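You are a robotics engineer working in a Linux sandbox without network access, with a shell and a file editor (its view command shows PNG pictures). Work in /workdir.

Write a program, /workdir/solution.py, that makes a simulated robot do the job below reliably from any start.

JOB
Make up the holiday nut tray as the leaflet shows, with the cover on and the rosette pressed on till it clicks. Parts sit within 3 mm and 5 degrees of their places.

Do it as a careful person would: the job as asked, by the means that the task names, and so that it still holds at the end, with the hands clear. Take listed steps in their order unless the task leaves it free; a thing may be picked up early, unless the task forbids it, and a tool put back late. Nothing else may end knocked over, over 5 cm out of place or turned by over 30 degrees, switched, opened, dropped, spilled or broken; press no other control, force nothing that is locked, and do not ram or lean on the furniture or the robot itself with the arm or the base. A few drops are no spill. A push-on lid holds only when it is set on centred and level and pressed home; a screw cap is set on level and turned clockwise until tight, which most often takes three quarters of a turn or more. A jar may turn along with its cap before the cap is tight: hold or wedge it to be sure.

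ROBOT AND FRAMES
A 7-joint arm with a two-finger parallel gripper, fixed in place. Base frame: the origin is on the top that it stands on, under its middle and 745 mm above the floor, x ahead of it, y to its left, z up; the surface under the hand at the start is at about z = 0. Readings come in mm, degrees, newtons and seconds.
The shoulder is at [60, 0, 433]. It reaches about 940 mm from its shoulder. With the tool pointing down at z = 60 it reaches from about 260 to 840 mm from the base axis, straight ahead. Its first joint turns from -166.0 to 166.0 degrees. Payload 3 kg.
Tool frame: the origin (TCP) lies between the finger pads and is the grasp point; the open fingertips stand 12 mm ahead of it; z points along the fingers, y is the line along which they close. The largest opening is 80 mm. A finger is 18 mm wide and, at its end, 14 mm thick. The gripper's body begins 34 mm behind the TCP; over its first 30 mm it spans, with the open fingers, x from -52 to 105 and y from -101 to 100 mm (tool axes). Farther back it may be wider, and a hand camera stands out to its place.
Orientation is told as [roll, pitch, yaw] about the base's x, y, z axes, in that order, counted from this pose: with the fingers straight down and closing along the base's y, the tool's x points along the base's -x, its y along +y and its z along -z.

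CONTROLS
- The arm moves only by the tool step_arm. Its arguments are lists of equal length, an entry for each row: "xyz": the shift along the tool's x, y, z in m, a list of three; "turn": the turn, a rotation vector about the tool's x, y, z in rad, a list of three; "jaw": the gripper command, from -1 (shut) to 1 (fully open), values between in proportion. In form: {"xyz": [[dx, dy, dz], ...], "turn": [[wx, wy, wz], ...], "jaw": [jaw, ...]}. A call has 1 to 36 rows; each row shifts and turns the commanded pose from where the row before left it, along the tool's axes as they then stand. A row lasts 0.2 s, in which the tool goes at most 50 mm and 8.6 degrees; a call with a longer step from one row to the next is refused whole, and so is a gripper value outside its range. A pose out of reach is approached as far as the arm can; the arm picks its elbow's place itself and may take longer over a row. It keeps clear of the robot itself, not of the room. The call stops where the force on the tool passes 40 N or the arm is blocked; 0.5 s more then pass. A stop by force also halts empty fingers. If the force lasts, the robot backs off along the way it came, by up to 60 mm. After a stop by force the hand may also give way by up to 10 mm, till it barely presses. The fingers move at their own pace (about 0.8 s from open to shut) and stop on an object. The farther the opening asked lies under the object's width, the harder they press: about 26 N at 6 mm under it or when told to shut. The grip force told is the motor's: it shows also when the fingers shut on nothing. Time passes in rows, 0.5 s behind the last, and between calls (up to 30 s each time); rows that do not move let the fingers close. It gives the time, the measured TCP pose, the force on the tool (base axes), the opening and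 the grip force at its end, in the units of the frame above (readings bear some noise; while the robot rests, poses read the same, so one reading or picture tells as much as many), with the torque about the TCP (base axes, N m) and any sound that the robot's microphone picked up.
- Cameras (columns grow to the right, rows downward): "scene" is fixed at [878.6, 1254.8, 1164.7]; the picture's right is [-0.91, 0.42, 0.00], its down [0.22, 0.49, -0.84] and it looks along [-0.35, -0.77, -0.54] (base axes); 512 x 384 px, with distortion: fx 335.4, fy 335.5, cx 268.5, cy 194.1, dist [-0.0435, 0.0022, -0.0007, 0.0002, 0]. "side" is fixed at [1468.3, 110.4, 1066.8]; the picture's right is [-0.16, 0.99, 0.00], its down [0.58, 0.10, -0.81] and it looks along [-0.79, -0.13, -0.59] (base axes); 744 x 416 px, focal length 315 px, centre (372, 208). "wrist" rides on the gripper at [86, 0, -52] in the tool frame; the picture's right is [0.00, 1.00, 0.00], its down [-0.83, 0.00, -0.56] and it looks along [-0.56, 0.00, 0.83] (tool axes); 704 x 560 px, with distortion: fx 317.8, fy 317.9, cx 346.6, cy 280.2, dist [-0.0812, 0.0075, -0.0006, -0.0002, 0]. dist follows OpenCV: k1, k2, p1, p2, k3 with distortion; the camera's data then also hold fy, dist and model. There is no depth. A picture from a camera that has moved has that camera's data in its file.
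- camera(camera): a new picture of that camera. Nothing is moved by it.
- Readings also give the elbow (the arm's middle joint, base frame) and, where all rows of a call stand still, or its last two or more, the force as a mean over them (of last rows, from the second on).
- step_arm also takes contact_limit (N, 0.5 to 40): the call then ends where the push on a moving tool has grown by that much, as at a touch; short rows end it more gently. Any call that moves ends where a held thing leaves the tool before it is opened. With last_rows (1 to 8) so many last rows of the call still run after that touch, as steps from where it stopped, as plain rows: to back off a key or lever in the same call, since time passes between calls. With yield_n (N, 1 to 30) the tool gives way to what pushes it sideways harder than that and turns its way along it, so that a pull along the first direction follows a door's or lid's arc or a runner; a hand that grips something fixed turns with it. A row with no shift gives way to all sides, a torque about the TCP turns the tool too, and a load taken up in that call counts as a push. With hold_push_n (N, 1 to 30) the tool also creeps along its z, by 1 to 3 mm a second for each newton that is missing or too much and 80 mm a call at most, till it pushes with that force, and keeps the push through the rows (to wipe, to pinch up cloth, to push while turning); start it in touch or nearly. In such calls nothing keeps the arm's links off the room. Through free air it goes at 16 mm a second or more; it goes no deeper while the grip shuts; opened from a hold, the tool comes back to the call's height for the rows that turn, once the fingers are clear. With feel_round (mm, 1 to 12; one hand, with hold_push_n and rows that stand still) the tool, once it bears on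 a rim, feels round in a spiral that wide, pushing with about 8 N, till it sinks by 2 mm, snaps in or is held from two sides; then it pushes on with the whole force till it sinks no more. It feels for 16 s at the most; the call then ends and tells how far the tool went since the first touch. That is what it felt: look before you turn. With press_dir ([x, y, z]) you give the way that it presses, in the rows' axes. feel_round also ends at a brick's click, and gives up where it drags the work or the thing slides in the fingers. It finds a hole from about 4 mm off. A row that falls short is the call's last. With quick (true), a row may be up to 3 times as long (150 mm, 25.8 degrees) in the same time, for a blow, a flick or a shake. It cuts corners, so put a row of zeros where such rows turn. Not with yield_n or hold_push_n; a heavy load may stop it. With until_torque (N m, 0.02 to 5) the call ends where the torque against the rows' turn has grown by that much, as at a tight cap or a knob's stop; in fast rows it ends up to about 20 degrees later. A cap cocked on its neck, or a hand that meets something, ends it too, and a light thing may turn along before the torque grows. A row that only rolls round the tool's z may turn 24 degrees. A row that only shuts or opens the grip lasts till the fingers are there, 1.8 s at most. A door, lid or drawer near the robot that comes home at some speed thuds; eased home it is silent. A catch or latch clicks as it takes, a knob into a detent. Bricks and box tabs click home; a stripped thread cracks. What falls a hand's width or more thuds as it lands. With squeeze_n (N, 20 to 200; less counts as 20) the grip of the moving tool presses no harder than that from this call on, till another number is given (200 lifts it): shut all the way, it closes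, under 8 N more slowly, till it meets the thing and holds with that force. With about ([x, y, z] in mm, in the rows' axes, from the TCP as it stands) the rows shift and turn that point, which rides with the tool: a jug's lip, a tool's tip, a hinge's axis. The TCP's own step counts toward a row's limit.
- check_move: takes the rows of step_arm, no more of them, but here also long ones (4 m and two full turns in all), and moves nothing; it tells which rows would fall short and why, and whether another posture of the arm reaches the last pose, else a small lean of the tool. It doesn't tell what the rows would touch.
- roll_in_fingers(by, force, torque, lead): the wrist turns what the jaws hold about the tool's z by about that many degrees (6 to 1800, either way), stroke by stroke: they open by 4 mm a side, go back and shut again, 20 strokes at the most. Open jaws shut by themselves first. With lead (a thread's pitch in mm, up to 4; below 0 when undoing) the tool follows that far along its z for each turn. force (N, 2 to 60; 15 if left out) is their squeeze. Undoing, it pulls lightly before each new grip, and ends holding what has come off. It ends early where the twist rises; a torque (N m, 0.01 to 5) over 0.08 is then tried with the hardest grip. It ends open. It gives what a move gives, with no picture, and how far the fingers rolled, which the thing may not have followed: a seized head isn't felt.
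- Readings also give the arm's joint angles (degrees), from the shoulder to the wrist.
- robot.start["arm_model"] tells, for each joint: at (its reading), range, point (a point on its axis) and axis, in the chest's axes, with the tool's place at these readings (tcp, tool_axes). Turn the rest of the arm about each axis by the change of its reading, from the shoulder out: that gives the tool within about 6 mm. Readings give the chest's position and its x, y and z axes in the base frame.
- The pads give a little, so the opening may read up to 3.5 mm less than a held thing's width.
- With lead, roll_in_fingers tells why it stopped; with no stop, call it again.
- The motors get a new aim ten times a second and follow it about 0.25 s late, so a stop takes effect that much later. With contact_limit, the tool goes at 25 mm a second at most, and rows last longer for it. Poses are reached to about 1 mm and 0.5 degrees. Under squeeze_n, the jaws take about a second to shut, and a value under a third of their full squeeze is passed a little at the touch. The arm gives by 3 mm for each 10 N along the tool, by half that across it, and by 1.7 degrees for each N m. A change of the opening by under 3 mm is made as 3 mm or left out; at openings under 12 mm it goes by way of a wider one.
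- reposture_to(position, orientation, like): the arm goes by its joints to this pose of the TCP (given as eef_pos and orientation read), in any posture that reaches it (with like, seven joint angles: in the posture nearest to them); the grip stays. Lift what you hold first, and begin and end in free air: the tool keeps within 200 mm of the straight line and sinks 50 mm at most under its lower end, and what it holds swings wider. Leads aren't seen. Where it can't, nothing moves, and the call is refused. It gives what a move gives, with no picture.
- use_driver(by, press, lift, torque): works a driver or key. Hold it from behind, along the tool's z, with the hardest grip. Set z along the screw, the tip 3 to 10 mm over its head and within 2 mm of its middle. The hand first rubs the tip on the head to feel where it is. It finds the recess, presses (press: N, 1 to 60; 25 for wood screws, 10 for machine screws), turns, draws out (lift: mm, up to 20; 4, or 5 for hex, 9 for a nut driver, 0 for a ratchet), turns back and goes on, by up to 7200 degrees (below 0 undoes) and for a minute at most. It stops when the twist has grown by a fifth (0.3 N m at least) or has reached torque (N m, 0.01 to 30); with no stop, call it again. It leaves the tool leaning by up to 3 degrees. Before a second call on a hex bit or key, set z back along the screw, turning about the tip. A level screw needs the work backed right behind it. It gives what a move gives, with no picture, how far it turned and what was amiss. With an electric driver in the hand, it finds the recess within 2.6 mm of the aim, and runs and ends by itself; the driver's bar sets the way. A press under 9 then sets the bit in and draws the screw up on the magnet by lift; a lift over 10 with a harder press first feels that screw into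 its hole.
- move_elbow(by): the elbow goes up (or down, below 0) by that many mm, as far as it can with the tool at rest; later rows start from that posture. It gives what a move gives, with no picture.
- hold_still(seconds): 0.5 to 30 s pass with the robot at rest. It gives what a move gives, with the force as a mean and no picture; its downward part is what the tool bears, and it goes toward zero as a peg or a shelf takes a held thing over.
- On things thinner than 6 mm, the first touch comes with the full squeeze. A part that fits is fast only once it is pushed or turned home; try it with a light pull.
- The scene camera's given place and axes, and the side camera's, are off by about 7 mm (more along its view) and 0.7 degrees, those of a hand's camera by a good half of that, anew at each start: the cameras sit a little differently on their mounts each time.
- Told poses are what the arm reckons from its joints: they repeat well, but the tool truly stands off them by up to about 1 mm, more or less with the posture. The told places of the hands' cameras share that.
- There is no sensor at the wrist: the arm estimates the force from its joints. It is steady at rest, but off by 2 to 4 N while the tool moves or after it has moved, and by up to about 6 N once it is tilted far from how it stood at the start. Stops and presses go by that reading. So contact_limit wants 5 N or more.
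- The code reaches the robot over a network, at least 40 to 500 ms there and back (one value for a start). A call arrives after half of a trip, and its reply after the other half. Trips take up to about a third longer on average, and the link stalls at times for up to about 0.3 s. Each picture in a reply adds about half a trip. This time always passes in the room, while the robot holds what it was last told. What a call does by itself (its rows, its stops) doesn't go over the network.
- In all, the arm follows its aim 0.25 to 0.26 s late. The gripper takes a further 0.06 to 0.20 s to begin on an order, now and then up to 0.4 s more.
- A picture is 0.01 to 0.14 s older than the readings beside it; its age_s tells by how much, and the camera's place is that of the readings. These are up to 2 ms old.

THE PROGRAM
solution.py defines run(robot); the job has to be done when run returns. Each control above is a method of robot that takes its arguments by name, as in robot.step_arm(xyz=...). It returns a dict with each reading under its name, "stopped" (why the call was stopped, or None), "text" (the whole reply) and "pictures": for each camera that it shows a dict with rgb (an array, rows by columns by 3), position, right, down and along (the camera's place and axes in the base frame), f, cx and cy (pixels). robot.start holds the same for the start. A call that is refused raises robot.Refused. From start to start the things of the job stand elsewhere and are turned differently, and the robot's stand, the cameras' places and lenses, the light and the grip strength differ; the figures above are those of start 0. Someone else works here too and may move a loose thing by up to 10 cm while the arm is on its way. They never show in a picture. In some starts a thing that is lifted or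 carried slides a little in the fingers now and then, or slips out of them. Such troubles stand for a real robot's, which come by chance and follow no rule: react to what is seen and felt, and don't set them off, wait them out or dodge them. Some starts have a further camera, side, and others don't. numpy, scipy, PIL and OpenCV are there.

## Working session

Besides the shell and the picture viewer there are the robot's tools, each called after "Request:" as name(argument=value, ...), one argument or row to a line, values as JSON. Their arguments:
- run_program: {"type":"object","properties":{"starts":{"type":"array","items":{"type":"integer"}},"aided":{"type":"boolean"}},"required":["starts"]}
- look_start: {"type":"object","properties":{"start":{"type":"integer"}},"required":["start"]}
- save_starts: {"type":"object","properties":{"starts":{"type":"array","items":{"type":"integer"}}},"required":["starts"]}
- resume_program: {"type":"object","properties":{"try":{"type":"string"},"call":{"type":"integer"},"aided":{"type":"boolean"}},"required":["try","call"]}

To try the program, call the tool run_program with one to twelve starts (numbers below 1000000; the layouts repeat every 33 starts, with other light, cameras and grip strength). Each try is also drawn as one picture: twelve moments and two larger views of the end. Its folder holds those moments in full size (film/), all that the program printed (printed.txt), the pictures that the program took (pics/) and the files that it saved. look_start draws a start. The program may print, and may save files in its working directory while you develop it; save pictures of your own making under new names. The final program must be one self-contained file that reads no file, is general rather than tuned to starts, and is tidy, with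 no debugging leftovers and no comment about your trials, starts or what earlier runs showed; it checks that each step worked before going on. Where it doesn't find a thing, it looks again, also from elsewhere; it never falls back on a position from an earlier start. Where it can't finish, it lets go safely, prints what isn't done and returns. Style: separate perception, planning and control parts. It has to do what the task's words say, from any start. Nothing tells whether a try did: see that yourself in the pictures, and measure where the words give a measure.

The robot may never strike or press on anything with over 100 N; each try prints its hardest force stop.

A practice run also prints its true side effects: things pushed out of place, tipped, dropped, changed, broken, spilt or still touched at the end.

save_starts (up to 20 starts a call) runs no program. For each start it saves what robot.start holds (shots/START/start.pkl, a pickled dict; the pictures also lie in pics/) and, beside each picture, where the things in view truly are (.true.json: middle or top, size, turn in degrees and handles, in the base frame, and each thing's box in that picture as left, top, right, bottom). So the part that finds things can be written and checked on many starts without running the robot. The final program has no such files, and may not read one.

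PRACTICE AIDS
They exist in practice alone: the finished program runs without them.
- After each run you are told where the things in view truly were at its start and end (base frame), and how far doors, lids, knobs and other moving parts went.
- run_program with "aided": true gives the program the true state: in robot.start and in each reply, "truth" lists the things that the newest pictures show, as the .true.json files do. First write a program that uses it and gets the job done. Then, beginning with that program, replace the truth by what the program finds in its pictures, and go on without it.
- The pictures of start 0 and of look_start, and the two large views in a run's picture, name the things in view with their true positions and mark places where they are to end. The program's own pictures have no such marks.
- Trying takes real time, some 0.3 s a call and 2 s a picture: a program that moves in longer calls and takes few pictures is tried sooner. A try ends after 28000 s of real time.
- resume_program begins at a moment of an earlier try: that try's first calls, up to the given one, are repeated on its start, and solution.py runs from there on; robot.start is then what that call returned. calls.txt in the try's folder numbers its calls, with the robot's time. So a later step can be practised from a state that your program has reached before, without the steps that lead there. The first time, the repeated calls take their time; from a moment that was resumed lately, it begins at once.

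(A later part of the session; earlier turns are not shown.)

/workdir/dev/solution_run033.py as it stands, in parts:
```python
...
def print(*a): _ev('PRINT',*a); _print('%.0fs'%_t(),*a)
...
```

Request:
run_program(
  starts=[25,54,60,56],
  aided=true,
)

```text
start 25: the program ran to its end; ended at 818 s after 415 calls; force stops 1, the hardest at 46 N; side effects: none; picture: runs/034_start25/film.png
truly, at the start (base frame, mm): marble tray middle [286.0, 41.0, 18.0], turned -94.0 degrees; long divider middle [316.0, 240.0, 19.0], turned 0.0 degrees; short divider middle [351.0, -112.0, 19.0], turned 0.0 degrees; long divider middle [316.0, 202.0, 19.0], turned 0.0 degrees; short divider middle [351.0, -150.0, 19.0], turned 0.0 degrees; hazelnut cup middle [433.0, 411.0, 27.0], turned 52.0 degrees; chickpea cup middle [102.0, 413.0, 19.0], turned -144.0 degrees; pistachio cup middle [401.0, 310.0, 27.0], turned -90.0 degrees; raisin cup middle [165.0, 306.0, 23.0], turned -50.0 degrees; turkish delight cup middle [464.0, 494.0, 24.0], turned -138.0 degrees; raisin cup middle [331.0, 318.0, 27.0], turned 5.0 degrees; pistachio cup middle [304.0, 494.0, 27.0], turned -159.0 degrees; chickpea cup middle [255.0, 314.0, 27.0], turned -146.0 degrees; hazelnut cup middle [228.0, 463.0, 27.0], turned 73.0 degrees; tray cover middle [377.0, -301.0, 42.0], turned 177.0 degrees; rosette middle [210.0, -131.0, 19.0], turned -90.0 degrees
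truly, at the end (base frame, mm): marble tray middle [335.0, 39.0, 18.0], turned -94.0 degrees; long divider middle [364.0, 37.0, 25.0], turned 86.0 degrees; short divider middle [360.0, -73.0, 25.0], turned -2.0 degrees; long divider middle [306.0, 41.0, 25.0], turned -94.0 degrees; short divider middle [338.0, 71.0, 25.0], turned -4.0 degrees; hazelnut cup middle [433.0, 410.0, 27.0], turned 52.0 degrees; chickpea cup middle [102.0, 413.0, 19.0], turned -144.0 degrees; pistachio cup middle [401.0, 309.0, 27.0], turned -90.0 degrees; raisin cup middle [164.0, 306.0, 23.0], turned -50.0 degrees; turkish delight cup middle [464.0, 494.0, 24.0], turned -138.0 degrees; raisin cup middle [331.0, 317.0, 27.0], turned 5.0 degrees; pistachio cup middle [304.0, 493.0, 27.0], turned -159.0 degrees; chickpea cup middle [255.0, 313.0, 27.0], turned -145.0 degrees; hazelnut cup middle [228.0, 462.0, 27.0], turned 74.0 degrees; tray cover middle [377.0, -301.0, 42.0], turned 177.0 degrees; rosette middle [210.0, -131.0, 19.0], turned -90.0 degrees
122s Setback: the long divider slipped out of the fingers.
235s Setback: the long divider caught on the way into its place.
289s Setback: the long divider slipped out of the fingers.
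490s Setback: the short divider slipped out of the fingers.
583s Setback: the short divider slipped out of the fingers.
632s Setback: no way was found to take the short divider.
650s Setback: no way was found to take the short divider.
676s Setback: no way was found to take the short divider.
703s Setback: no way was found to take the short divider.
730s Setback: no way was found to take the short divider.
756s Setback: no way was found to take the short divider.
783s Setback: no way was found to take the short divider.
810s Setback: no way was found to take the short divider.
815s Stopping: the short divider could not be put in its place.
817s Not done: short divider, red cup, blue cup, green cup, white cup, purple cup, white cup, green cup, blue cup, red cup, cover, rosette.
JUDGE BAD worst 473.0 short divider 64.1, red cup 313.3, blue cup 309.9, green cup 338.1, white cup 214.4, purple cup 473.0, white cup 341.9, green cup 234.4, blue cup 271.1, red cup 459.4, cover 342.6, rosette 221.1
calls 414 pics 71 cpu 79

start 54: the program ran to its end; ended at 426 s after 257 calls; force stops 0; side effects: none; picture: runs/034_start54/film.png
truly, at the start (base frame, mm): marble tray middle [448.0, 47.0, 18.0], turned -136.0 degrees; long divider middle [605.0, 159.0, 19.0], turned -45.0 degrees; short divider middle [381.0, -115.0, 19.0], turned -45.0 degrees; long divider middle [578.0, 132.0, 19.0], turned -45.0 degrees; short divider middle [354.0, -142.0, 19.0], turned -45.0 degrees; hazelnut cup middle [711.0, 265.0, 27.0], turned -135.0 degrees; chickpea cup middle [689.0, 371.0, 27.0], turned 62.0 degrees; pistachio cup middle [721.0, 166.0, 27.0], turned 45.0 degrees; raisin cup middle [576.0, 276.0, 27.0], turned -64.0 degrees; turkish delight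 cup middle [828.0, 261.0, 27.0], turned -135.0 degrees; raisin cup middle [771.0, 205.0, 27.0], turned -135.0 degrees; pistachio cup middle [768.0, 321.0, 27.0], turned -135.0 degrees; chickpea cup middle [655.0, 208.0, 27.0], turned -135.0 degrees; hazelnut cup middle [478.0, 429.0, 19.0], turned 119.0 degrees; tray cover middle [223.0, -223.0, 42.0], turned -135.0 degrees; rosette middle [268.0, -29.0, 19.0], turned -135.0 degrees
truly, at the end (base frame, mm): marble tray middle [448.0, 47.0, 18.0], turned -136.0 degrees; long divider middle [469.0, 27.0, 25.0], turned -136.0 degrees; short divider middle [426.0, 25.0, 25.0], turned -46.0 degrees; long divider middle [429.0, 68.0, 25.0], turned -136.0 degrees; short divider middle [472.0, 69.0, 25.0], turned -46.0 degrees; hazelnut cup middle [712.0, 265.0, 27.0], turned -135.0 degrees; chickpea cup middle [689.0, 371.0, 27.0], turned 62.0 degrees; pistachio cup middle [721.0, 167.0, 27.0], turned 45.0 degrees; raisin cup middle [576.0, 277.0, 27.0], turned -64.0 degrees; turkish delight cup middle [829.0, 262.0, 27.0], turned -135.0 degrees; raisin cup middle [772.0, 205.0, 27.0], turned -135.0 degrees; pistachio cup middle [769.0, 322.0, 27.0], turned -135.0 degrees; chickpea cup middle [650.0, 179.0, 27.0], turned -135.0 degrees; hazelnut cup middle [478.0, 429.0, 19.0], turned 119.0 degrees; tray cover middle [223.0, -223.0, 42.0], turned -135.0 degrees; rosette middle [268.0, -29.0, 19.0], turned -135.0 degrees
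86s Setback: the long divider slipped out of the fingers.
156s Setback: the fingers met something on the way to the long divider.
214s Setback: the long divider slipped out of the fingers.
294s Setback: the short divider slipped out of the fingers.
363s Setback: the short divider slipped out of the fingers.
426s Not done: red cup, blue cup, green cup, white cup, purple cup, white cup, green cup, blue cup, red cup, cover, rosette.
JUDGE BAD worst 437.5 red cup 279.1, blue cup 237.4, green cup 346.9, white cup 202.9, purple cup 437.5, white cup 325.0, green cup 268.9, blue cup 258.2, red cup 402.7, cover 351.5, rosette 206.2
calls 256 pics 45 cpu 49

start 60: the program ran to its end; ended at 289 s after 179 calls; force stops 0; side effects: none; picture: runs/034_start60/film.png
truly, at the start (base frame, mm): marble tray middle [435.0, 55.0, 18.0], turned -136.0 degrees; long divider middle [605.0, 158.0, 19.0], turned -45.0 degrees; short divider middle [381.0, -115.0, 19.0], turned -45.0 degrees; long divider middle [578.0, 132.0, 19.0], turned -45.0 degrees; short divider middle [354.0, -142.0, 19.0], turned -45.0 degrees; hazelnut cup middle [711.0, 264.0, 27.0], turned -135.0 degrees; chickpea cup middle [651.0, 327.0, 27.0], turned 30.0 degrees; pistachio cup middle [715.0, 148.0, 27.0], turned -135.0 degrees; raisin cup middle [595.0, 268.0, 27.0], turned -135.0 degrees; turkish delight cup middle [851.0, 277.0, 27.0], turned -151.0 degrees; raisin cup middle [760.0, 200.0, 27.0], turned -9.0 degrees; pistachio cup middle [781.0, 308.0, 27.0], turned 145.0 degrees; chickpea cup middle [644.0, 204.0, 27.0], turned 31.0 degrees; hazelnut cup middle [485.0, 431.0, 19.0], turned 81.0 degrees; tray cover middle [223.0, -223.0, 42.0], turned -135.0 degrees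; rosette middle [268.0, -29.0, 19.0], turned -135.0 degrees
truly, at the end (base frame, mm): marble tray middle [435.0, 55.0, 18.0], turned -136.0 degrees; long divider middle [622.0, 175.0, 10.0], turned -45.0 degrees; short divider middle [381.0, -115.0, 19.0], turned -45.0 degrees; long divider middle [554.0, 108.0, 2.0], turned -46.0 degrees; short divider middle [354.0, -142.0, 19.0], turned -45.0 degrees; hazelnut cup middle [714.0, 267.0, 27.0], turned -135.0 degrees; chickpea cup middle [654.0, 330.0, 27.0], turned 30.0 degrees; pistachio cup middle [718.0, 151.0, 27.0], turned -135.0 degrees; raisin cup middle [598.0, 271.0, 27.0], turned -135.0 degrees; turkish delight cup middle [854.0, 280.0, 27.0], turned -151.0 degrees; raisin cup middle [763.0, 203.0, 27.0], turned -9.0 degrees; pistachio cup middle [784.0, 311.0, 27.0], turned 146.0 degrees; chickpea cup middle [647.0, 207.0, 27.0], turned 31.0 degrees; hazelnut cup middle [485.0, 431.0, 19.0], turned 81.0 degrees; tray cover middle [223.0, -223.0, 42.0], turned -135.0 degrees; rosette middle [268.0, -29.0, 19.0], turned -135.0 degrees
86s Setback: the long divider slipped out of the fingers.
115s Setback: the fingers met something on the way to the long divider.
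140s Setback: the fingers did not close on the long divider.
145s The long divider is not where it was; looking for it.
162s Setback: no way was found to take the long divider.
180s Setback: the long divider slipped out of the fingers.
203s Setback: no way was found to take the long divider.
219s Setback: no way was found to take the long divider.
286s Stopping: the long divider could not be put in its place.
288s Not done: long divider, long divider, short divider, short divider, red cup, blue cup, green cup, white cup, purple cup, white cup, green cup, blue cup, red cup, cover, rosette.
JUDGE BAD worst 475.6 long divider 125.6, long divider 144.4, short divider 207.2, short divider 151.1, red cup 284.5, blue cup 258.9, green cup 341.7, white cup 207.7, purple cup 475.6, white cup 334.0, green cup 276.8, blue cup 275.1, red cup 403.2, cover 349.7, rosette 198.2
calls 178 pics 33 cpu 46

start 56: the program ran to its end; ended at 445 s after 248 calls; force stops 0; side effects: none; picture: runs/034_start56/film.png
truly, at the start (base frame, mm): marble tray middle [471.0, 17.0, 18.0], turned -135.0 degrees; long divider middle [605.0, 158.0, 19.0], turned -45.0 degrees; short divider middle [381.0, -115.0, 19.0], turned -45.0 degrees; long divider middle [578.0, 132.0, 19.0], turned -45.0 degrees; short divider middle [354.0, -142.0, 19.0], turned -45.0 degrees; hazelnut cup middle [711.0, 264.0, 27.0], turned -135.0 degrees; chickpea cup middle [494.0, 452.0, 19.0], turned 52.0 degrees; pistachio cup middle [720.0, 134.0, 27.0], turned 90.0 degrees; raisin cup middle [537.0, 304.0, 24.0], turned -39.0 degrees; turkish delight cup middle [851.0, 243.0, 27.0], turned -118.0 degrees; raisin cup middle [771.0, 204.0, 27.0], turned -135.0 degrees; pistachio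 cup middle [768.0, 321.0, 27.0], turned -135.0 degrees; chickpea cup middle [646.0, 194.0, 27.0], turned -124.0 degrees; hazelnut cup middle [708.0, 388.0, 27.0], turned -6.0 degrees; tray cover middle [223.0, -223.0, 42.0], turned -135.0 degrees; rosette middle [268.0, -29.0, 19.0], turned -135.0 degrees
truly, at the end (base frame, mm): marble tray middle [471.0, 17.0, 18.0], turned -135.0 degrees; long divider middle [451.0, 37.0, 25.0], turned 45.0 degrees; short divider middle [449.0, -6.0, 25.0], turned -45.0 degrees; long divider middle [492.0, -3.0, 25.0], turned 45.0 degrees; short divider middle [494.0, 40.0, 25.0], turned -45.0 degrees; hazelnut cup middle [712.0, 265.0, 27.0], turned -135.0 degrees; chickpea cup middle [494.0, 452.0, 19.0], turned 52.0 degrees; pistachio cup middle [720.0, 135.0, 27.0], turned 90.0 degrees; raisin cup middle [537.0, 304.0, 23.0], turned -39.0 degrees; turkish delight cup middle [851.0, 243.0, 27.0], turned -118.0 degrees; raisin cup middle [772.0, 205.0, 27.0], turned -135.0 degrees; pistachio cup middle [768.0, 321.0, 27.0], turned -135.0 degrees; chickpea cup middle [646.0, 195.0, 27.0], turned -124.0 degrees; hazelnut cup middle [708.0, 388.0, 27.0], turned -6.0 degrees; tray cover middle [224.0, -223.0, 42.0], turned -135.0 degrees; rosette middle [268.0, -29.0, 19.0], turned -135.0 degrees
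92s Setback: the long divider slipped out of the fingers.
170s Setback: the long divider slipped out of the fingers.
300s Setback: the short divider slipped out of the fingers.
374s Setback: the short divider slipped out of the fingers.
445s Not done: red cup, blue cup, green cup, white cup, purple cup, white cup, green cup, blue cup, red cup, cover, rosette.
JUDGE BAD worst 442.2 red cup 288.6, blue cup 256.6, green cup 325.5, white cup 242.8, purple cup 442.2, white cup 350.5, green cup 246.3, blue cup 255.6, red cup 413.1, cover 344.4, rosette 218.4
calls 247 pics 43 cpu 44
```

```bash
cd /workdir && ./mk final && grep -n -i "truth\|pickle\|open(\|_ev\|trial\|start 0\|run 0" solution.py; cp solution.py dev/solution_final_a.py; cp -r src dev/src_final_a
```

```text
2422 lines
```

Request:
run_program(
  starts=[101,106,113,118,123,124],
)

```text
start 101: the program ran to its end; ended at 884 s after 448 calls; force stops 0; side effects: none; picture: runs/035_start101/film.png
truly, at the start (base frame, mm): marble tray middle [297.0, -57.0, 18.0], turned -168.0 degrees; long divider middle [316.0, 140.0, 19.0], turned 0.0 degrees; short divider middle [351.0, -212.0, 19.0], turned 0.0 degrees; long divider middle [316.0, 102.0, 19.0], turned 0.0 degrees; short divider middle [351.0, -250.0, 19.0], turned 0.0 degrees; hazelnut cup middle [316.0, 290.0, 27.0], turned -90.0 degrees; chickpea cup middle [218.0, 293.0, 27.0], turned -153.0 degrees; pistachio cup middle [401.0, 210.0, 27.0], turned -90.0 degrees; raisin cup middle [231.0, 210.0, 27.0], turned -90.0 degrees; turkish delight cup middle [467.0, 398.0, 24.0], turned -111.0 degrees; raisin cup middle [435.0, 310.0, 27.0], turned -170.0 degrees; pistachio cup middle [316.0, 370.0, 27.0], turned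 -90.0 degrees; chickpea cup middle [316.0, 210.0, 27.0], turned -90.0 degrees; hazelnut cup middle [88.0, 246.0, 19.0], turned -109.0 degrees; tray cover middle [316.0, -400.0, 42.0], turned -90.0 degrees; rosette middle [185.0, -243.0, 19.0], turned 156.0 degrees
truly, at the end (base frame, mm): marble tray middle [311.0, -55.0, 18.0], turned -168.0 degrees; long divider middle [317.0, -84.0, 25.0], turned 12.0 degrees; short divider middle [279.0, -62.0, 25.0], turned 102.0 degrees; long divider middle [305.0, -27.0, 25.0], turned -168.0 degrees; short divider middle [342.0, -49.0, 25.0], turned 102.0 degrees; hazelnut cup middle [386.0, -98.0, 33.0], turned -158.0 degrees; chickpea cup middle [322.0, -111.0, 33.0], turned 124.0 degrees; pistachio cup middle [260.0, -124.0, 33.0], turned -148.0 degrees; raisin cup middle [248.0, -70.0, 33.0], turned -168.0 degrees; turkish delight cup middle [310.0, -55.0, 33.0], turned -160.0 degrees; raisin cup middle [374.0, -40.0, 33.0], turned 180.0 degrees; pistachio cup middle [361.0, 14.0, 33.0], turned -148.0 degrees; chickpea cup middle [299.0, 1.0, 33.0], turned -128.0 degrees; hazelnut cup middle [236.0, -13.0, 33.0], turned 133.0 degrees; tray cover middle [310.0, -56.0, 48.0], turned 12.0 degrees; rosette middle [310.0, -56.0, 85.0], turned -153.0 degrees
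Setback: the short divider caught on the way into its place.
The tray is made up.

start 106: the program ran to its end; ended at 1169 s after 540 calls; force stops 1, the hardest at 40 N; side effects: none; picture: runs/035_start106/film.png
truly, at the start (base frame, mm): marble tray middle [325.0, -62.0, 18.0], turned -2.0 degrees; long divider middle [316.0, 140.0, 19.0], turned 0.0 degrees; short divider middle [351.0, -212.0, 19.0], turned 0.0 degrees; long divider middle [316.0, 102.0, 19.0], turned 0.0 degrees; short divider middle [351.0, -250.0, 19.0], turned 0.0 degrees; hazelnut cup middle [262.0, 289.0, 27.0], turned 134.0 degrees; chickpea cup middle [234.0, 360.0, 27.0], turned -2.0 degrees; pistachio cup middle [401.0, 210.0, 27.0], turned -90.0 degrees; raisin cup middle [231.0, 210.0, 27.0], turned -90.0 degrees; turkish delight cup middle [467.0, 380.0, 24.0], turned 80.0 degrees; raisin cup middle [460.0, 278.0, 25.0], turned -81.0 degrees; pistachio cup middle [332.0, 403.0, 27.0], turned -29.0 degrees; chickpea cup middle [316.0, 210.0, 27.0], turned -90.0 degrees; hazelnut cup middle [103.0, 317.0, 19.0], turned -94.0 degrees; tray cover middle [316.0, -400.0, 42.0], turned -90.0 degrees; rosette middle [210.0, -231.0, 19.0], turned -90.0 degrees
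truly, at the end (base frame, mm): marble tray middle [339.0, -62.0, 18.0], turned -2.0 degrees; long divider middle [340.0, -34.0, 25.0], turned -2.0 degrees; short divider middle [371.0, -63.0, 25.0], turned 88.0 degrees; long divider middle [337.0, -91.0, 25.0], turned 178.0 degrees; short divider middle [306.0, -61.0, 25.0], turned 88.0 degrees; hazelnut cup middle [277.0, -2.0, 33.0], turned 82.0 degrees; chickpea cup middle [337.0, -119.0, 33.0], turned -18.0 degrees; pistachio cup middle [406.0, -7.0, 33.0], turned -127.0 degrees; raisin cup middle [403.0, -64.0, 33.0], turned -122.0 degrees; turkish delight cup middle [338.0, -63.0, 33.0], turned 27.0 degrees; raisin cup middle [273.0, -60.0, 33.0], turned -133.0 degrees; pistachio cup middle [272.0, -116.0, 33.0], turned -131.0 degrees; chickpea cup middle [341.0, -6.0, 33.0], turned -132.0 degrees; hazelnut cup middle [400.0, -122.0, 33.0], turned 55.0 degrees; tray cover middle [338.0, -62.0, 48.0], turned -2.0 degrees; rosette middle [338.0, -62.0, 85.0], turned -41.0 degrees
Setback: the long divider slipped out of the fingers.
Setback: the fingers did not close on the blue cup.
Setback: the blue cup slipped out of the fingers.
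Setback: the red cup slipped out of the fingers.
Setback: the red cup slipped out of the fingers.
The red cup is not where it was; looking for it.
The tray is made up.

start 113: the program ran to its end; ended at 266 s after 385 calls; force stops 1, the hardest at 40 N; side effects: none; picture: runs/035_start113/film.png
truly, at the start (base frame, mm): marble tray middle [234.0, -185.0, 18.0], turned -136.0 degrees; long divider middle [393.0, -54.0, 19.0], turned -45.0 degrees; short divider middle [169.0, -327.0, 19.0], turned -45.0 degrees; long divider middle [366.0, -81.0, 19.0], turned -45.0 degrees; short divider middle [142.0, -354.0, 19.0], turned -45.0 degrees; hazelnut cup middle [489.0, 55.0, 27.0], turned -133.0 degrees; chickpea cup middle [329.0, 196.0, 19.0], turned -35.0 degrees; pistachio cup middle [503.0, -64.0, 27.0], turned -135.0 degrees; raisin cup middle [383.0, 68.0, 27.0], turned -7.0 degrees; turkish delight cup middle [656.0, 20.0, 27.0], turned 78.0 degrees; raisin cup middle [559.0, -8.0, 27.0], turned -135.0 degrees; pistachio cup middle [594.0, 98.0, 27.0], turned 90.0 degrees; chickpea cup middle [443.0, -4.0, 27.0], turned -135.0 degrees; hazelnut cup middle [474.0, 183.0, 27.0], turned -62.0 degrees; tray cover middle [11.0, -436.0, 42.0], turned -135.0 degrees; rosette middle [36.0, -231.0, 19.0], turned 84.0 degrees
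truly, at the end (base frame, mm): marble tray middle [246.0, -197.0, 18.0], turned -137.0 degrees; long divider middle [265.0, -218.0, 25.0], turned -137.0 degrees; short divider middle [169.0, -327.0, 19.0], turned -45.0 degrees; long divider middle [366.0, -81.0, 19.0], turned -45.0 degrees; short divider middle [142.0, -354.0, 19.0], turned -45.0 degrees; hazelnut cup middle [489.0, 55.0, 27.0], turned -133.0 degrees; chickpea cup middle [329.0, 196.0, 19.0], turned -35.0 degrees; pistachio cup middle [503.0, -64.0, 27.0], turned -135.0 degrees; raisin cup middle [383.0, 68.0, 27.0], turned -7.0 degrees; turkish delight cup middle [656.0, 20.0, 27.0], turned 78.0 degrees; raisin cup middle [559.0, -8.0, 27.0], turned -135.0 degrees; pistachio cup middle [594.0, 98.0, 27.0], turned 90.0 degrees; chickpea cup middle [443.0, -4.0, 27.0], turned -135.0 degrees; hazelnut cup middle [474.0, 183.0, 27.0], turned -62.0 degrees; tray cover middle [11.0, -436.0, 42.0], turned -135.0 degrees; parts board middle [467.0, 21.0, 8.0], turned -135.0 degrees
Setback: the hand did not get to the long divider.
Setback: the hand did not get to the long divider.
Setback: the hand did not get to the long divider.
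Setback: the hand did not get to the long divider.
Setback: the hand did not get to the long divider.
Setback: the hand did not get to the long divider.
Setback: the hand did not get to the long divider.
Setback: the hand did not get to the long divider.
Setback: the hand did not get to the long divider.
Setback: the hand did not get to the long divider.
Setback: the hand did not get to the long divider.
Setback: the hand did not get to the long divider.
Setback: the hand did not get to the long divider.
Setback: the hand did not get to the long divider.
Stopping: the long divider could not be put in its place.
Not done: long divider, short divider, short divider, red cup, blue cup, green cup, white cup, purple cup, white cup, green cup, blue cup, red cup, cover, rosette.

start 118: the program ran to its end; ended at 534 s after 341 calls; force stops 0; side effects: nt cup0 on the floor; nt cup2 on the floor; nt cup3 on the floor; holiday leaflet on the floor; picture: runs/035_start118/film.png
truly, at the start (base frame, mm): marble tray middle [253.0, -174.0, 18.0], turned -134.0 degrees; long divider middle [393.0, -54.0, 19.0], turned -45.0 degrees; short divider middle [169.0, -327.0, 19.0], turned -45.0 degrees; long divider middle [366.0, -81.0, 19.0], turned -45.0 degrees; short divider middle [142.0, -354.0, 19.0], turned -45.0 degrees; hazelnut cup middle [499.0, 52.0, 27.0], turned -135.0 degrees; chickpea cup middle [460.0, 193.0, 27.0], turned 151.0 degrees; pistachio cup middle [489.0, -81.0, 27.0], turned 121.0 degrees; raisin cup middle [359.0, 45.0, 27.0], turned -61.0 degrees; turkish delight cup middle [634.0, 60.0, 27.0], turned -148.0 degrees; raisin cup middle [569.0, 26.0, 27.0], turned -62.0 degrees; pistachio cup middle [536.0, 143.0,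 27.0], turned 96.0 degrees; chickpea cup middle [445.0, 11.0, 27.0], turned 132.0 degrees; hazelnut cup middle [345.0, 200.0, 19.0], turned 91.0 degrees; tray cover middle [11.0, -436.0, 42.0], turned -135.0 degrees; rosette middle [2.0, -236.0, 14.0], turned 45.0 degrees
truly, at the end (base frame, mm): marble tray middle [271.0, -191.0, 18.0], turned -134.0 degrees; long divider middle [388.0, -58.0, 2.0], turned -45.0 degrees; short divider middle [169.0, -327.0, 19.0], turned -45.0 degrees; long divider middle [279.0, -184.0, 27.0], turned -133.0 degrees; short divider middle [142.0, -354.0, 19.0], turned -45.0 degrees; hazelnut cup middle [1254.0, -1120.0, -726.0], turned -70.0 degrees; chickpea cup middle [610.0, 59.0, 19.0], turned 160.0 degrees; pistachio cup middle [571.0, -428.0, -726.0], turned -72.0 degrees; raisin cup middle [381.0, -196.0, -726.0], turned 131.0 degrees; turkish delight cup middle [664.0, 12.0, 19.0], turned -95.0 degrees; raisin cup middle [648.0, -187.0, 19.0], turned -86.0 degrees; pistachio cup middle [634.0, -46.0, 19.0], turned 136.0 degrees; chickpea cup middle [454.0, -348.0, 40.0], turned 30.0 degrees; hazelnut cup middle [345.0, 200.0, 19.0], turned 91.0 degrees; tray cover middle [11.0, -436.0, 42.0], turned -135.0 degrees; rosette middle [2.0, -236.0, 14.0], turned 45.0 degrees
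Setback: the long divider slipped out of the fingers.
The tray is not where it was; looking for it.
Setback: the tray was not found.
The tray is not where it was; looking for it.
Setback: the tray was not found.
The tray is not where it was; looking for it.
Setback: the tray was not found.
The tray is not where it was; looking for it.
Setback: the tray was not found.
The tray is not where it was; looking for it.
Setback: the tray was not found.
The tray is not where it was; looking for it.
Setback: the tray was not found.
The long divider is not where it was; looking for it.
Setback: no way was found to take the long divider.
The long divider is not where it was; looking for it.
The tray is not where it was; looking for it.
Setback: the tray was not found.
The tray is not where it was; looking for it.
Setback: the tray was not found.
The tray is not where it was; looking for it.
Setback: the tray was not found.
The tray is not where it was; looking for it.
Setback: the tray was not found.
The tray is not where it was; looking for it.
Setback: the tray was not found.
Stopping: the long divider could not be put in its place.
Not done: long divider, long divider, short divider, short divider, red cup, blue cup, green cup, white cup, purple cup, white cup, green cup, blue cup, red cup, cover, rosette.

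start 123: the program ran to its end; ended at 730 s after 388 calls; force stops 0; side effects: none; picture: runs/035_start123/film.png
truly, at the start (base frame, mm): marble tray middle [468.0, 85.0, 18.0], turned -133.0 degrees; long divider middle [605.0, 229.0, 19.0], turned -45.0 degrees; short divider middle [381.0, -44.0, 19.0], turned -45.0 degrees; long divider middle [578.0, 202.0, 19.0], turned -45.0 degrees; short divider middle [354.0, -71.0, 19.0], turned -45.0 degrees; hazelnut cup middle [711.0, 335.0, 27.0], turned -135.0 degrees; chickpea cup middle [656.0, 494.0, 23.0], turned 38.0 degrees; pistachio cup middle [735.0, 184.0, 27.0], turned 133.0 degrees; raisin cup middle [729.0, 455.0, 27.0], turned -111.0 degrees; turkish delight cup middle [828.0, 332.0, 27.0], turned -135.0 degrees; raisin cup middle [771.0, 275.0, 27.0], turned -135.0 degrees; pistachio cup middle [768.0, 392.0, 27.0], turned -135.0 degrees; chickpea cup middle [676.0, 256.0, 27.0], turned 137.0 degrees; hazelnut cup middle [630.0, 427.0, 27.0], turned 134.0 degrees; tray cover middle [223.0, -153.0, 42.0], turned -135.0 degrees; rosette middle [233.0, 64.0, 14.0], turned 17.0 degrees
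truly, at the end (base frame, mm): marble tray middle [468.0, 85.0, 18.0], turned -133.0 degrees; long divider middle [489.0, 65.0, 25.0], turned 47.0 degrees; short divider middle [446.0, 61.0, 25.0], turned -43.0 degrees; long divider middle [447.0, 104.0, 25.0], turned -133.0 degrees; short divider middle [489.0, 108.0, 25.0], turned -43.0 degrees; hazelnut cup middle [382.0, 76.0, 33.0], turned -148.0 degrees; chickpea cup middle [426.0, 123.0, 33.0], turned 25.0 degrees; pistachio cup middle [466.0, -1.0, 33.0], turned 119.0 degrees; raisin cup middle [424.0, 38.0, 33.0], turned -174.0 degrees; turkish delight cup middle [469.0, 86.0, 33.0], turned 122.0 degrees; raisin cup middle [512.0, 131.0, 33.0], turned -148.0 degrees; pistachio cup middle [470.0, 170.0, 33.0], turned -168.0 degrees; chickpea cup middle [509.0, 46.0, 33.0], turned 123.0 degrees; hazelnut cup middle [554.0, 94.0, 33.0], turned 110.0 degrees; tray cover middle [468.0, 83.0, 48.0], turned -133.0 degrees; rosette middle [468.0, 83.0, 85.0], turned 166.0 degrees
The tray is made up.

start 124: the program ran to its end; ended at 824 s after 410 calls; force stops 2, the hardest at 47 N; side effects: none; picture: runs/035_start124/film.png
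truly, at the start (base frame, mm): marble tray middle [286.0, 41.0, 18.0], turned -94.0 degrees; long divider middle [316.0, 240.0, 19.0], turned 0.0 degrees; short divider middle [351.0, -112.0, 19.0], turned 0.0 degrees; long divider middle [316.0, 202.0, 19.0], turned 0.0 degrees; short divider middle [351.0, -150.0, 19.0], turned 0.0 degrees; hazelnut cup middle [433.0, 411.0, 27.0], turned 52.0 degrees; chickpea cup middle [102.0, 413.0, 19.0], turned -144.0 degrees; pistachio cup middle [401.0, 310.0, 27.0], turned -90.0 degrees; raisin cup middle [165.0, 306.0, 23.0], turned -50.0 degrees; turkish delight cup middle [464.0, 494.0, 24.0], turned -138.0 degrees; raisin cup middle [331.0, 318.0, 27.0], turned 5.0 degrees; pistachio cup middle [304.0, 494.0, 27.0], turned -159.0 degrees; chickpea cup middle [255.0, 314.0, 27.0], turned -146.0 degrees; hazelnut cup middle [228.0, 463.0, 27.0], turned 73.0 degrees; tray cover middle [377.0, -301.0, 42.0], turned 177.0 degrees; rosette middle [210.0, -131.0, 19.0], turned -90.0 degrees
truly, at the end (base frame, mm): marble tray middle [311.0, 40.0, 18.0], turned -94.0 degrees; long divider middle [340.0, 38.0, 25.0], turned 86.0 degrees; short divider middle [309.0, 8.0, 25.0], turned -4.0 degrees; long divider middle [282.0, 42.0, 25.0], turned 86.0 degrees; short divider middle [313.0, 72.0, 25.0], turned -4.0 degrees; hazelnut cup middle [249.0, -20.0, 33.0], turned -2.0 degrees; chickpea cup middle [254.0, 44.0, 33.0], turned 153.0 degrees; pistachio cup middle [258.0, 106.0, 33.0], turned -174.0 degrees; raisin cup middle [305.0, -23.0, 33.0], turned -124.0 degrees; turkish delight cup middle [311.0, 39.0, 33.0], turned 178.0 degrees; raisin cup middle [315.0, 103.0, 33.0], turned -18.0 degrees; pistachio cup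 middle [365.0, -27.0, 33.0], turned 127.0 degrees; chickpea cup middle [368.0, 37.0, 33.0], turned 156.0 degrees; hazelnut cup middle [372.0, 99.0, 33.0], turned 19.0 degrees; tray cover middle [310.0, 40.0, 48.0], turned -94.0 degrees; rosette middle [310.0, 40.0, 85.0], turned -35.0 degrees
Setback: the short divider caught on the way into its place.
Setback: the fingers did not close on the red cup.
The tray is made up.
```

View /workdir/runs/035_start118/film.png

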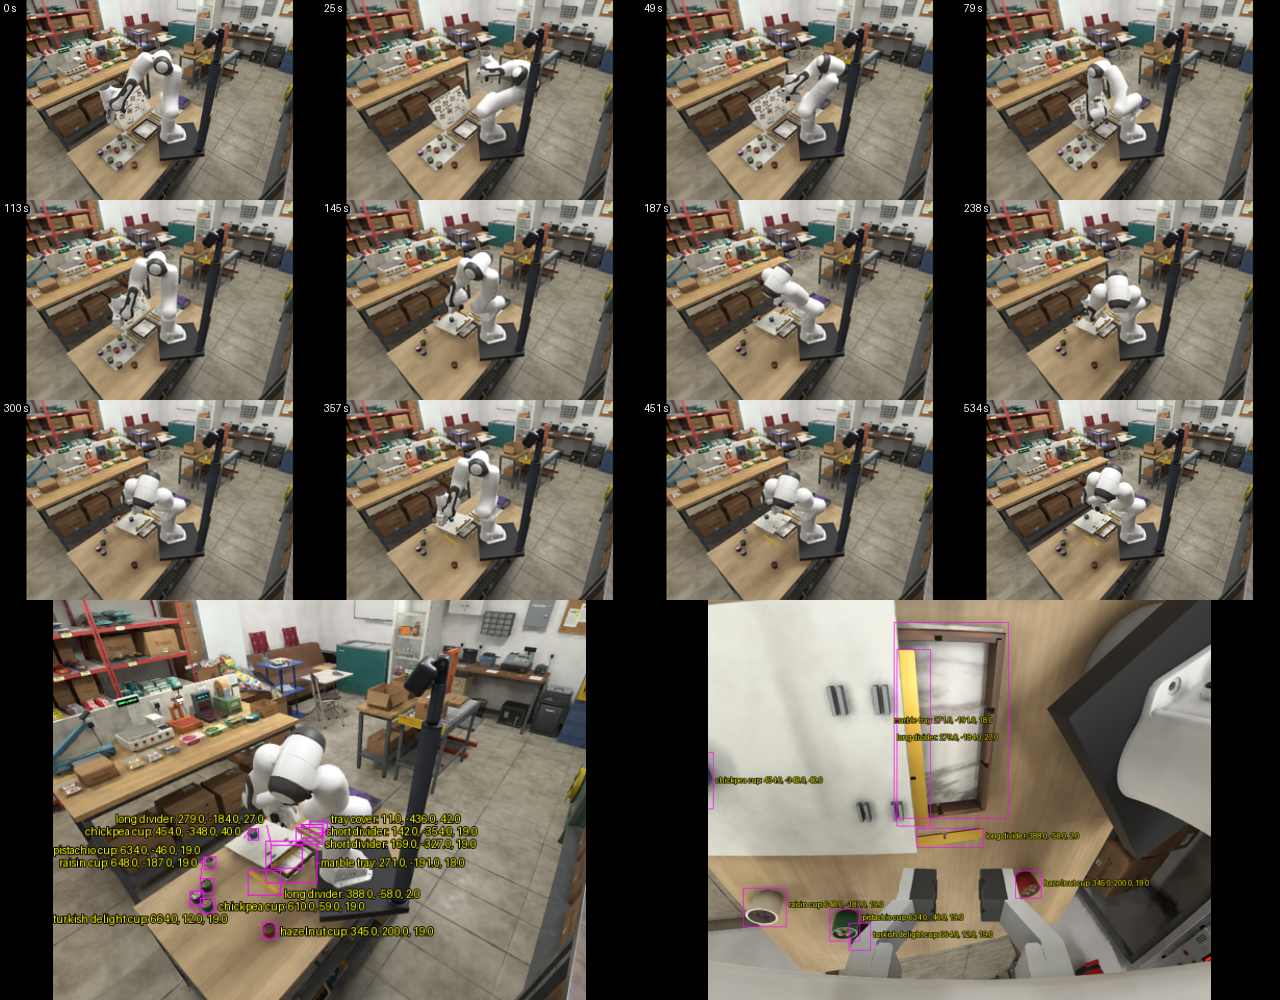

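```bash
cd /workdir; ls runs/035_start118 runs/035_start118/film; ls runs/035_start118/pics | head -60 | tr '\n' ' '; sed -n 40,135p runs/035_start118/calls.txt | awk '{printf "%s:%s:%s ",$1,$2,substr($4,1,4)}'
```

```text
runs/035_start118:
calls.txt
film
film.png
pics
printed.txt
solution.py

runs/035_start118/film:
00_0s.png
01_25s.png
02_49s.png
03_79s.png
04_113s.png
05_145s.png
06_187s.png
07_238s.png
08_300s.png
09_357s.png
10_451s.png
11_534s.png
000_scene.json 000_scene.png 000_side.json 000_side.png 000_wrist.json 000_wrist.png 005_wrist.json 005_wrist.png 008_wrist.json 008_wrist.png 012_wrist.json 012_wrist.png 015_wrist.json 015_wrist.png 019_wrist.json 019_wrist.png 022_wrist.json 022_wrist.png 026_wrist.json 026_wrist.png 029_wrist.json 029_wrist.png 033_wrist.json 033_wrist.png 036_wrist.json 036_wrist.png 040_wrist.json 040_wrist.png 045_wrist.json 045_wrist.png 048_wrist.json 048_wrist.png 052_wrist.json 052_wrist.png 057_wrist.json 057_wrist.png 065_wrist.json 065_wrist.png 070_wrist.json 070_wrist.png 081_wrist.json 081_wrist.png 084_wrist.json 084_wrist.png 088_wrist.json 088_wrist.png 093_wrist.json 093_wrist.png 102_wrist.json 102_wrist.png 106_wrist.json 106_wrist.png 109_wrist.json 109_wrist.png 113_wrist.json 113_wrist.png 116_wrist.json 116_wrist.png 120_wrist.json 120_wrist.png 40:53.2:came 41:53.4:chec 42:56.8:step 43:56.9:came 44:71.8:chec 45:75.1:step 46:75.2:chec 47:75.3:came 48:78.5:step 49:81.2:step 50:87.2:step 51:88.4:step 52:90.8:step 53:90.9:came 54:91.8:chec 55:91.9:chec 56:94.1:step 57:94.2:came 58:95.0:chec 59:96.7:step 60:101.1:step 61:102.1:step 62:103.6:step 63:105.4:step 64:105.5:chec 65:112.5:step 66:112.6:came 67:112.8:chec 68:116.5:step 69:116.5:came 70:116.8:chec 71:120.4:step 72:120.5:came 73:122.2:chec 74:122.4:chec 75:127.6:step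 76:127.7:came 77:128.4:chec 78:130.0:step 79:134.0:step 80:135.0:step 81:137.0:step 82:137.2:chec 83:140.8:step 84:140.9:came 85:141.5:chec 86:145.2:step 87:145.3:came 88:145.5:chec 89:149.2:step 90:149.2:came 91:149.5:chec 92:153.1:step 93:153.2:came 94:154.2:chec 95:157.4:step 96:157.5:came 97:157.7:chec 98:164.8:step 99:164.9:came 100:167.1:step 101:167.2:chec 102:170.7:step 103:170.8:came 104:171.3:chec 105:174.9:step 106:175.0:came 107:175.3:chec 108:178.9:step 109:179.2:came 110:179.4:chec 111:183.0:step 112:183.1:came 113:184.0:chec 114:187.2:step 115:187.3:came 116:187.5:chec 117:194.3:step 118:194.4:came 119:196.6:step 120:196.7:chec 121:200.0:step 122:200.1:came 123:200.7:chec 124:204.3:step 125:204.4:came 126:204.6:chec 127:208.3:step 128:208.4:came 129:208.6:chec 130:212.3:step 131:212.4:came 132:213.4:chec 133:216.7:step 134:216.7:came 135:217.0:chec 
```

```bash
cd /workdir && python3 - <<'EOF'
import cv2,numpy as np
ims=[cv2.resize(cv2.imread(f'runs/035_start118/pics/{n}_wrist.png'),None,fx=.6,fy=.6,interpolation=cv2.INTER_AREA) for n in ('070','081','084','088','093','102')]
cv2.imwrite('/tmp/l.png',np.vstack([np.hstack(ims[:3]),np.hstack(ims[3:])]))
EOF
cat runs/035_start118/pics/093_wrist.json | head -c 600; echo; sed -n 44,140p runs/035_start113/calls.txt | awk '{printf "%s:%s:%s ",$1,$2,substr($4,1,4)}'
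```

```text
{"position": [434.9, -142.5, 190.8], "right": [-0.6917, -0.6899, -0.2132], "down": [-0.6683, 0.4996, 0.5511], "along": [-0.2737, 0.5237, -0.8067], "f": 317.8, "cx": 346.6, "cy": 280.2, "fy": 317.9, "dist": [-0.0812, 0.0075, -0.0006, -0.0002, 0], "model": "radial", "age_s": 0.089}
44:69.1:chec 45:72.3:step 46:72.3:chec 47:72.4:came 48:75.6:step 49:78.2:step 50:82.9:step 51:84.1:step 52:86.5:step 53:86.7:came 54:87.4:chec 55:87.4:chec 56:89.6:step 57:89.6:came 58:90.3:chec 59:91.9:step 60:96.2:step 61:98.1:step 62:100.1:step 63:100.2:chec 64:103.8:step 65:103.8:came 66:105.2:step 67:111.8:step 68:112.9:step 69:120.3:step 70:123.0:step 71:124.6:step 72:126.4:step 73:126.5:chec 74:129.6:step 75:129.7:came 76:130.1:chec 77:130.2:chec 78:133.5:step 79:133.6:came 80:134.1:chec 81:134.2:chec 82:134.2:chec 83:134.3:chec 84:135.6:step 85:135.7:came 86:136.2:chec 87:136.2:chec 88:137.6:step 89:137.7:came 90:138.2:chec 91:138.3:chec 92:138.3:chec 93:138.4:chec 94:139.8:step 95:139.8:came 96:140.3:chec 97:141.1:step 98:141.4:chec 99:141.5:chec 100:142.8:step 101:142.9:came 102:143.5:chec 103:143.6:chec 104:143.6:chec 105:143.7:chec 106:145.0:step 107:145.1:came 108:145.7:chec 109:145.7:chec 110:147.1:step 111:147.1:came 112:147.7:chec 113:147.8:chec 114:147.8:chec 115:147.9:chec 116:149.2:step 117:149.3:came 118:149.8:chec 119:150.6:step 120:150.9:chec 121:151.0:chec 122:152.3:step 123:152.4:came 124:153.0:chec 125:153.0:chec 126:153.1:chec 127:153.1:chec 128:154.5:step 129:154.5:came 130:155.1:chec 131:155.1:chec 132:156.5:step 133:156.5:came 134:157.1:chec 135:157.2:chec 136:157.2:chec 137:157.3:chec 138:158.7:step 139:158.7:came 140:159.3:chec 
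```

View /tmp/l.png

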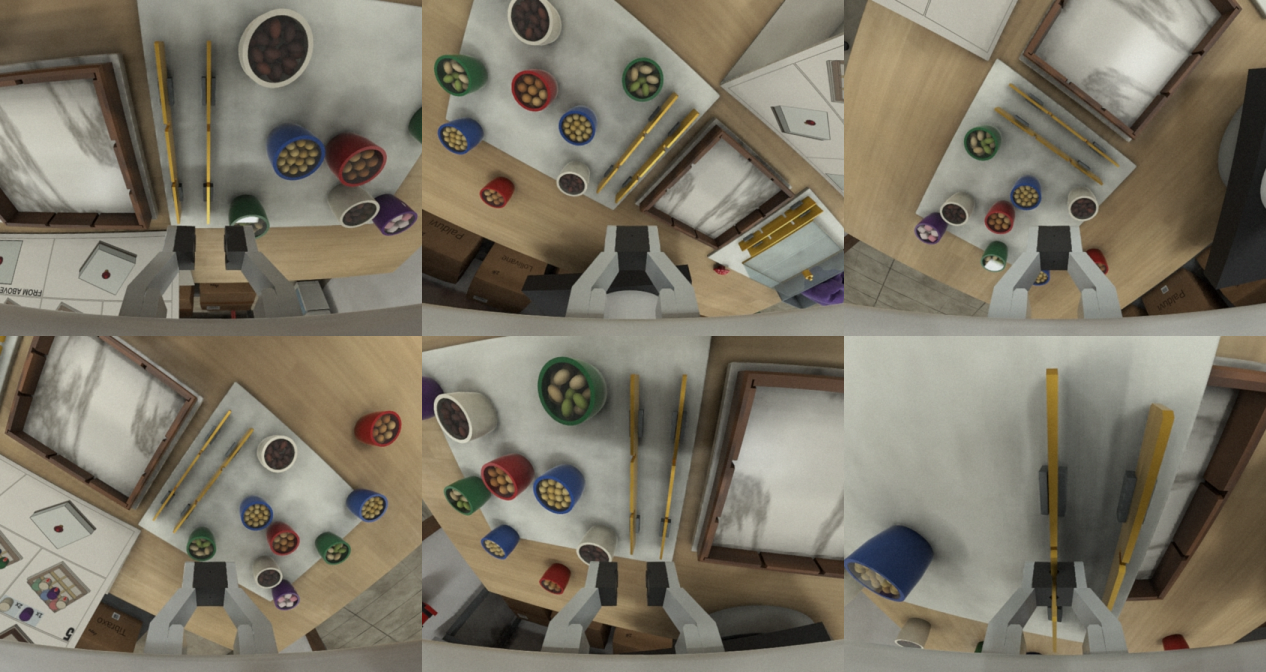

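```bash
cd /workdir && cat > solution.py <<'EOF'
import numpy as np
def run(robot):
    s=robot.start; print(s['eef_pos'],s['orientation'],s['finger_gap'],s['contact_force'],s['ft_torque'])
    def show(r): print(r['eef_pos'],r['orientation'],'gap',r['finger_gap'],'F',r['contact_force'],'T',r['ft_torque'],r['stopped'],r.get('heard'))
    def truth():
        T=robot.camera(camera='wrist').get('truth') or []
        print([(t['name'],t['centre'],t['tilt']) for t in T if 'long' in t['name'] or 'board' in t['name']])
    truth()
    for i in range(7):
        show(robot.step_arm(xyz=[[0,0,-.001]]*3,turn=[[0,0,0]]*3,jaw=[-1]*3))
        if i in (1,3,6): truth()
EOF
```

```text
(no output)
```

Request:
resume_program(
  try="035_start118",
  call=80,
  aided=true,
)

```text
start 118: the program ran to its end; ended at 144 s after 11 calls; force stops 0; side effects: nt long0 is still touched; picture: runs/036_start118/film.png
truly, at the start (base frame, mm): marble tray middle [253.0, -174.0, 18.0], turned -134.0 degrees; long divider middle [393.0, -54.0, 19.0], turned -45.0 degrees; short divider middle [169.0, -327.0, 19.0], turned -45.0 degrees; long divider middle [366.0, -81.0, 19.0], turned -45.0 degrees; short divider middle [142.0, -354.0, 19.0], turned -45.0 degrees; hazelnut cup middle [499.0, 52.0, 27.0], turned -135.0 degrees; chickpea cup middle [460.0, 193.0, 27.0], turned 151.0 degrees; pistachio cup middle [489.0, -81.0, 27.0], turned 121.0 degrees; raisin cup middle [359.0, 45.0, 27.0], turned -61.0 degrees; turkish delight cup middle [634.0, 60.0, 27.0], turned -148.0 degrees; raisin cup middle [569.0, 26.0, 27.0], turned -62.0 degrees; pistachio cup middle [536.0, 143.0, 27.0], turned 96.0 degrees; chickpea cup middle [445.0, 11.0, 27.0], turned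 132.0 degrees; hazelnut cup middle [345.0, 200.0, 19.0], turned 91.0 degrees; tray cover middle [11.0, -436.0, 42.0], turned -135.0 degrees; rosette middle [2.0, -236.0, 14.0], turned 45.0 degrees
truly, at the end (base frame, mm): marble tray middle [271.0, -191.0, 18.0], turned -134.0 degrees; long divider middle [391.0, -55.0, 39.0], turned -45.0 degrees; short divider middle [169.0, -327.0, 19.0], turned -45.0 degrees; long divider middle [366.0, -81.0, 40.0], turned -45.0 degrees; short divider middle [142.0, -354.0, 19.0], turned -45.0 degrees; hazelnut cup middle [499.0, 52.0, 35.0], turned -135.0 degrees; chickpea cup middle [460.0, 193.0, 30.0], turned 151.0 degrees; pistachio cup middle [489.0, -80.0, 42.0], turned 121.0 degrees; raisin cup middle [359.0, 46.0, 42.0], turned -61.0 degrees; turkish delight cup middle [634.0, 60.0, 28.0], turned -148.0 degrees; raisin cup middle [568.0, 25.0, 33.0], turned -62.0 degrees; pistachio cup middle [536.0, 143.0, 29.0], turned 96.0 degrees; chickpea cup middle [445.0, 11.0, 40.0], turned 132.0 degrees; hazelnut cup middle [345.0, 200.0, 19.0], turned 91.0 degrees; tray cover middle [11.0, -436.0, 42.0], turned -135.0 degrees; rosette middle [2.0, -236.0, 14.0], turned 45.0 degrees
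[397.8, -58.1, 30.8] [-11.8, 0.0, 135.0] 2.5 [-1.3, -0.7, -0.8] [-0.2, 0.06, -0.02]
[('long divider', [395.0, -52.0, 19.0], 9), ('long divider', [369.0, -78.0, 19.0], 0)]
[397.4, -57.3, 31.9] [-11.7, 0.0, 134.9] gap 2.3 F [-0.4, 0.5, -5.9] T [-0.26, 0.08, -0.07] None None
[396.9, -58.4, 35.1] [-11.7, 0.0, 135.0] gap 2.5 F [-0.5, 0.3, -6.5] T [-0.21, 0.14, -0.03] None None
[('long divider', [394.0, -52.0, 24.0], 9), ('long divider', [368.0, -78.0, 24.0], 1)]
[396.8, -58.4, 37.9] [-11.6, 0.0, 135.0] gap 2.3 F [-0.1, 1.4, -7.3] T [-0.33, 0.16, -0.11] None None
[396.3, -58.9, 40.7] [-11.7, 0.0, 135.0] gap 2.3 F [0.5, 1.4, -7.4] T [-0.28, 0.27, -0.04] None None
[('long divider', [393.0, -53.0, 29.0], 8), ('long divider', [367.0, -79.0, 30.0], 2)]
[395.1, -59.8, 45.5] [-11.8, 0.0, 134.9] gap 2.5 F [0.6, -0.1, -7.1] T [-0.21, 0.3, 0.01] None None
[395.0, -59.5, 48.5] [-11.9, 0.0, 134.9] gap 2.5 F [0.7, 1.0, -7.5] T [-0.14, 0.12, -0.03] None None
[394.4, -61.0, 50.8] [-12.0, 0.0, 134.9] gap 2.5 F [-1.4, -1.1, -6.5] T [-0.11, 0.13, -0.1] None None
[('long divider', [391.0, -55.0, 39.0], 7), ('long divider', [366.0, -81.0, 40.0], 4)]
```

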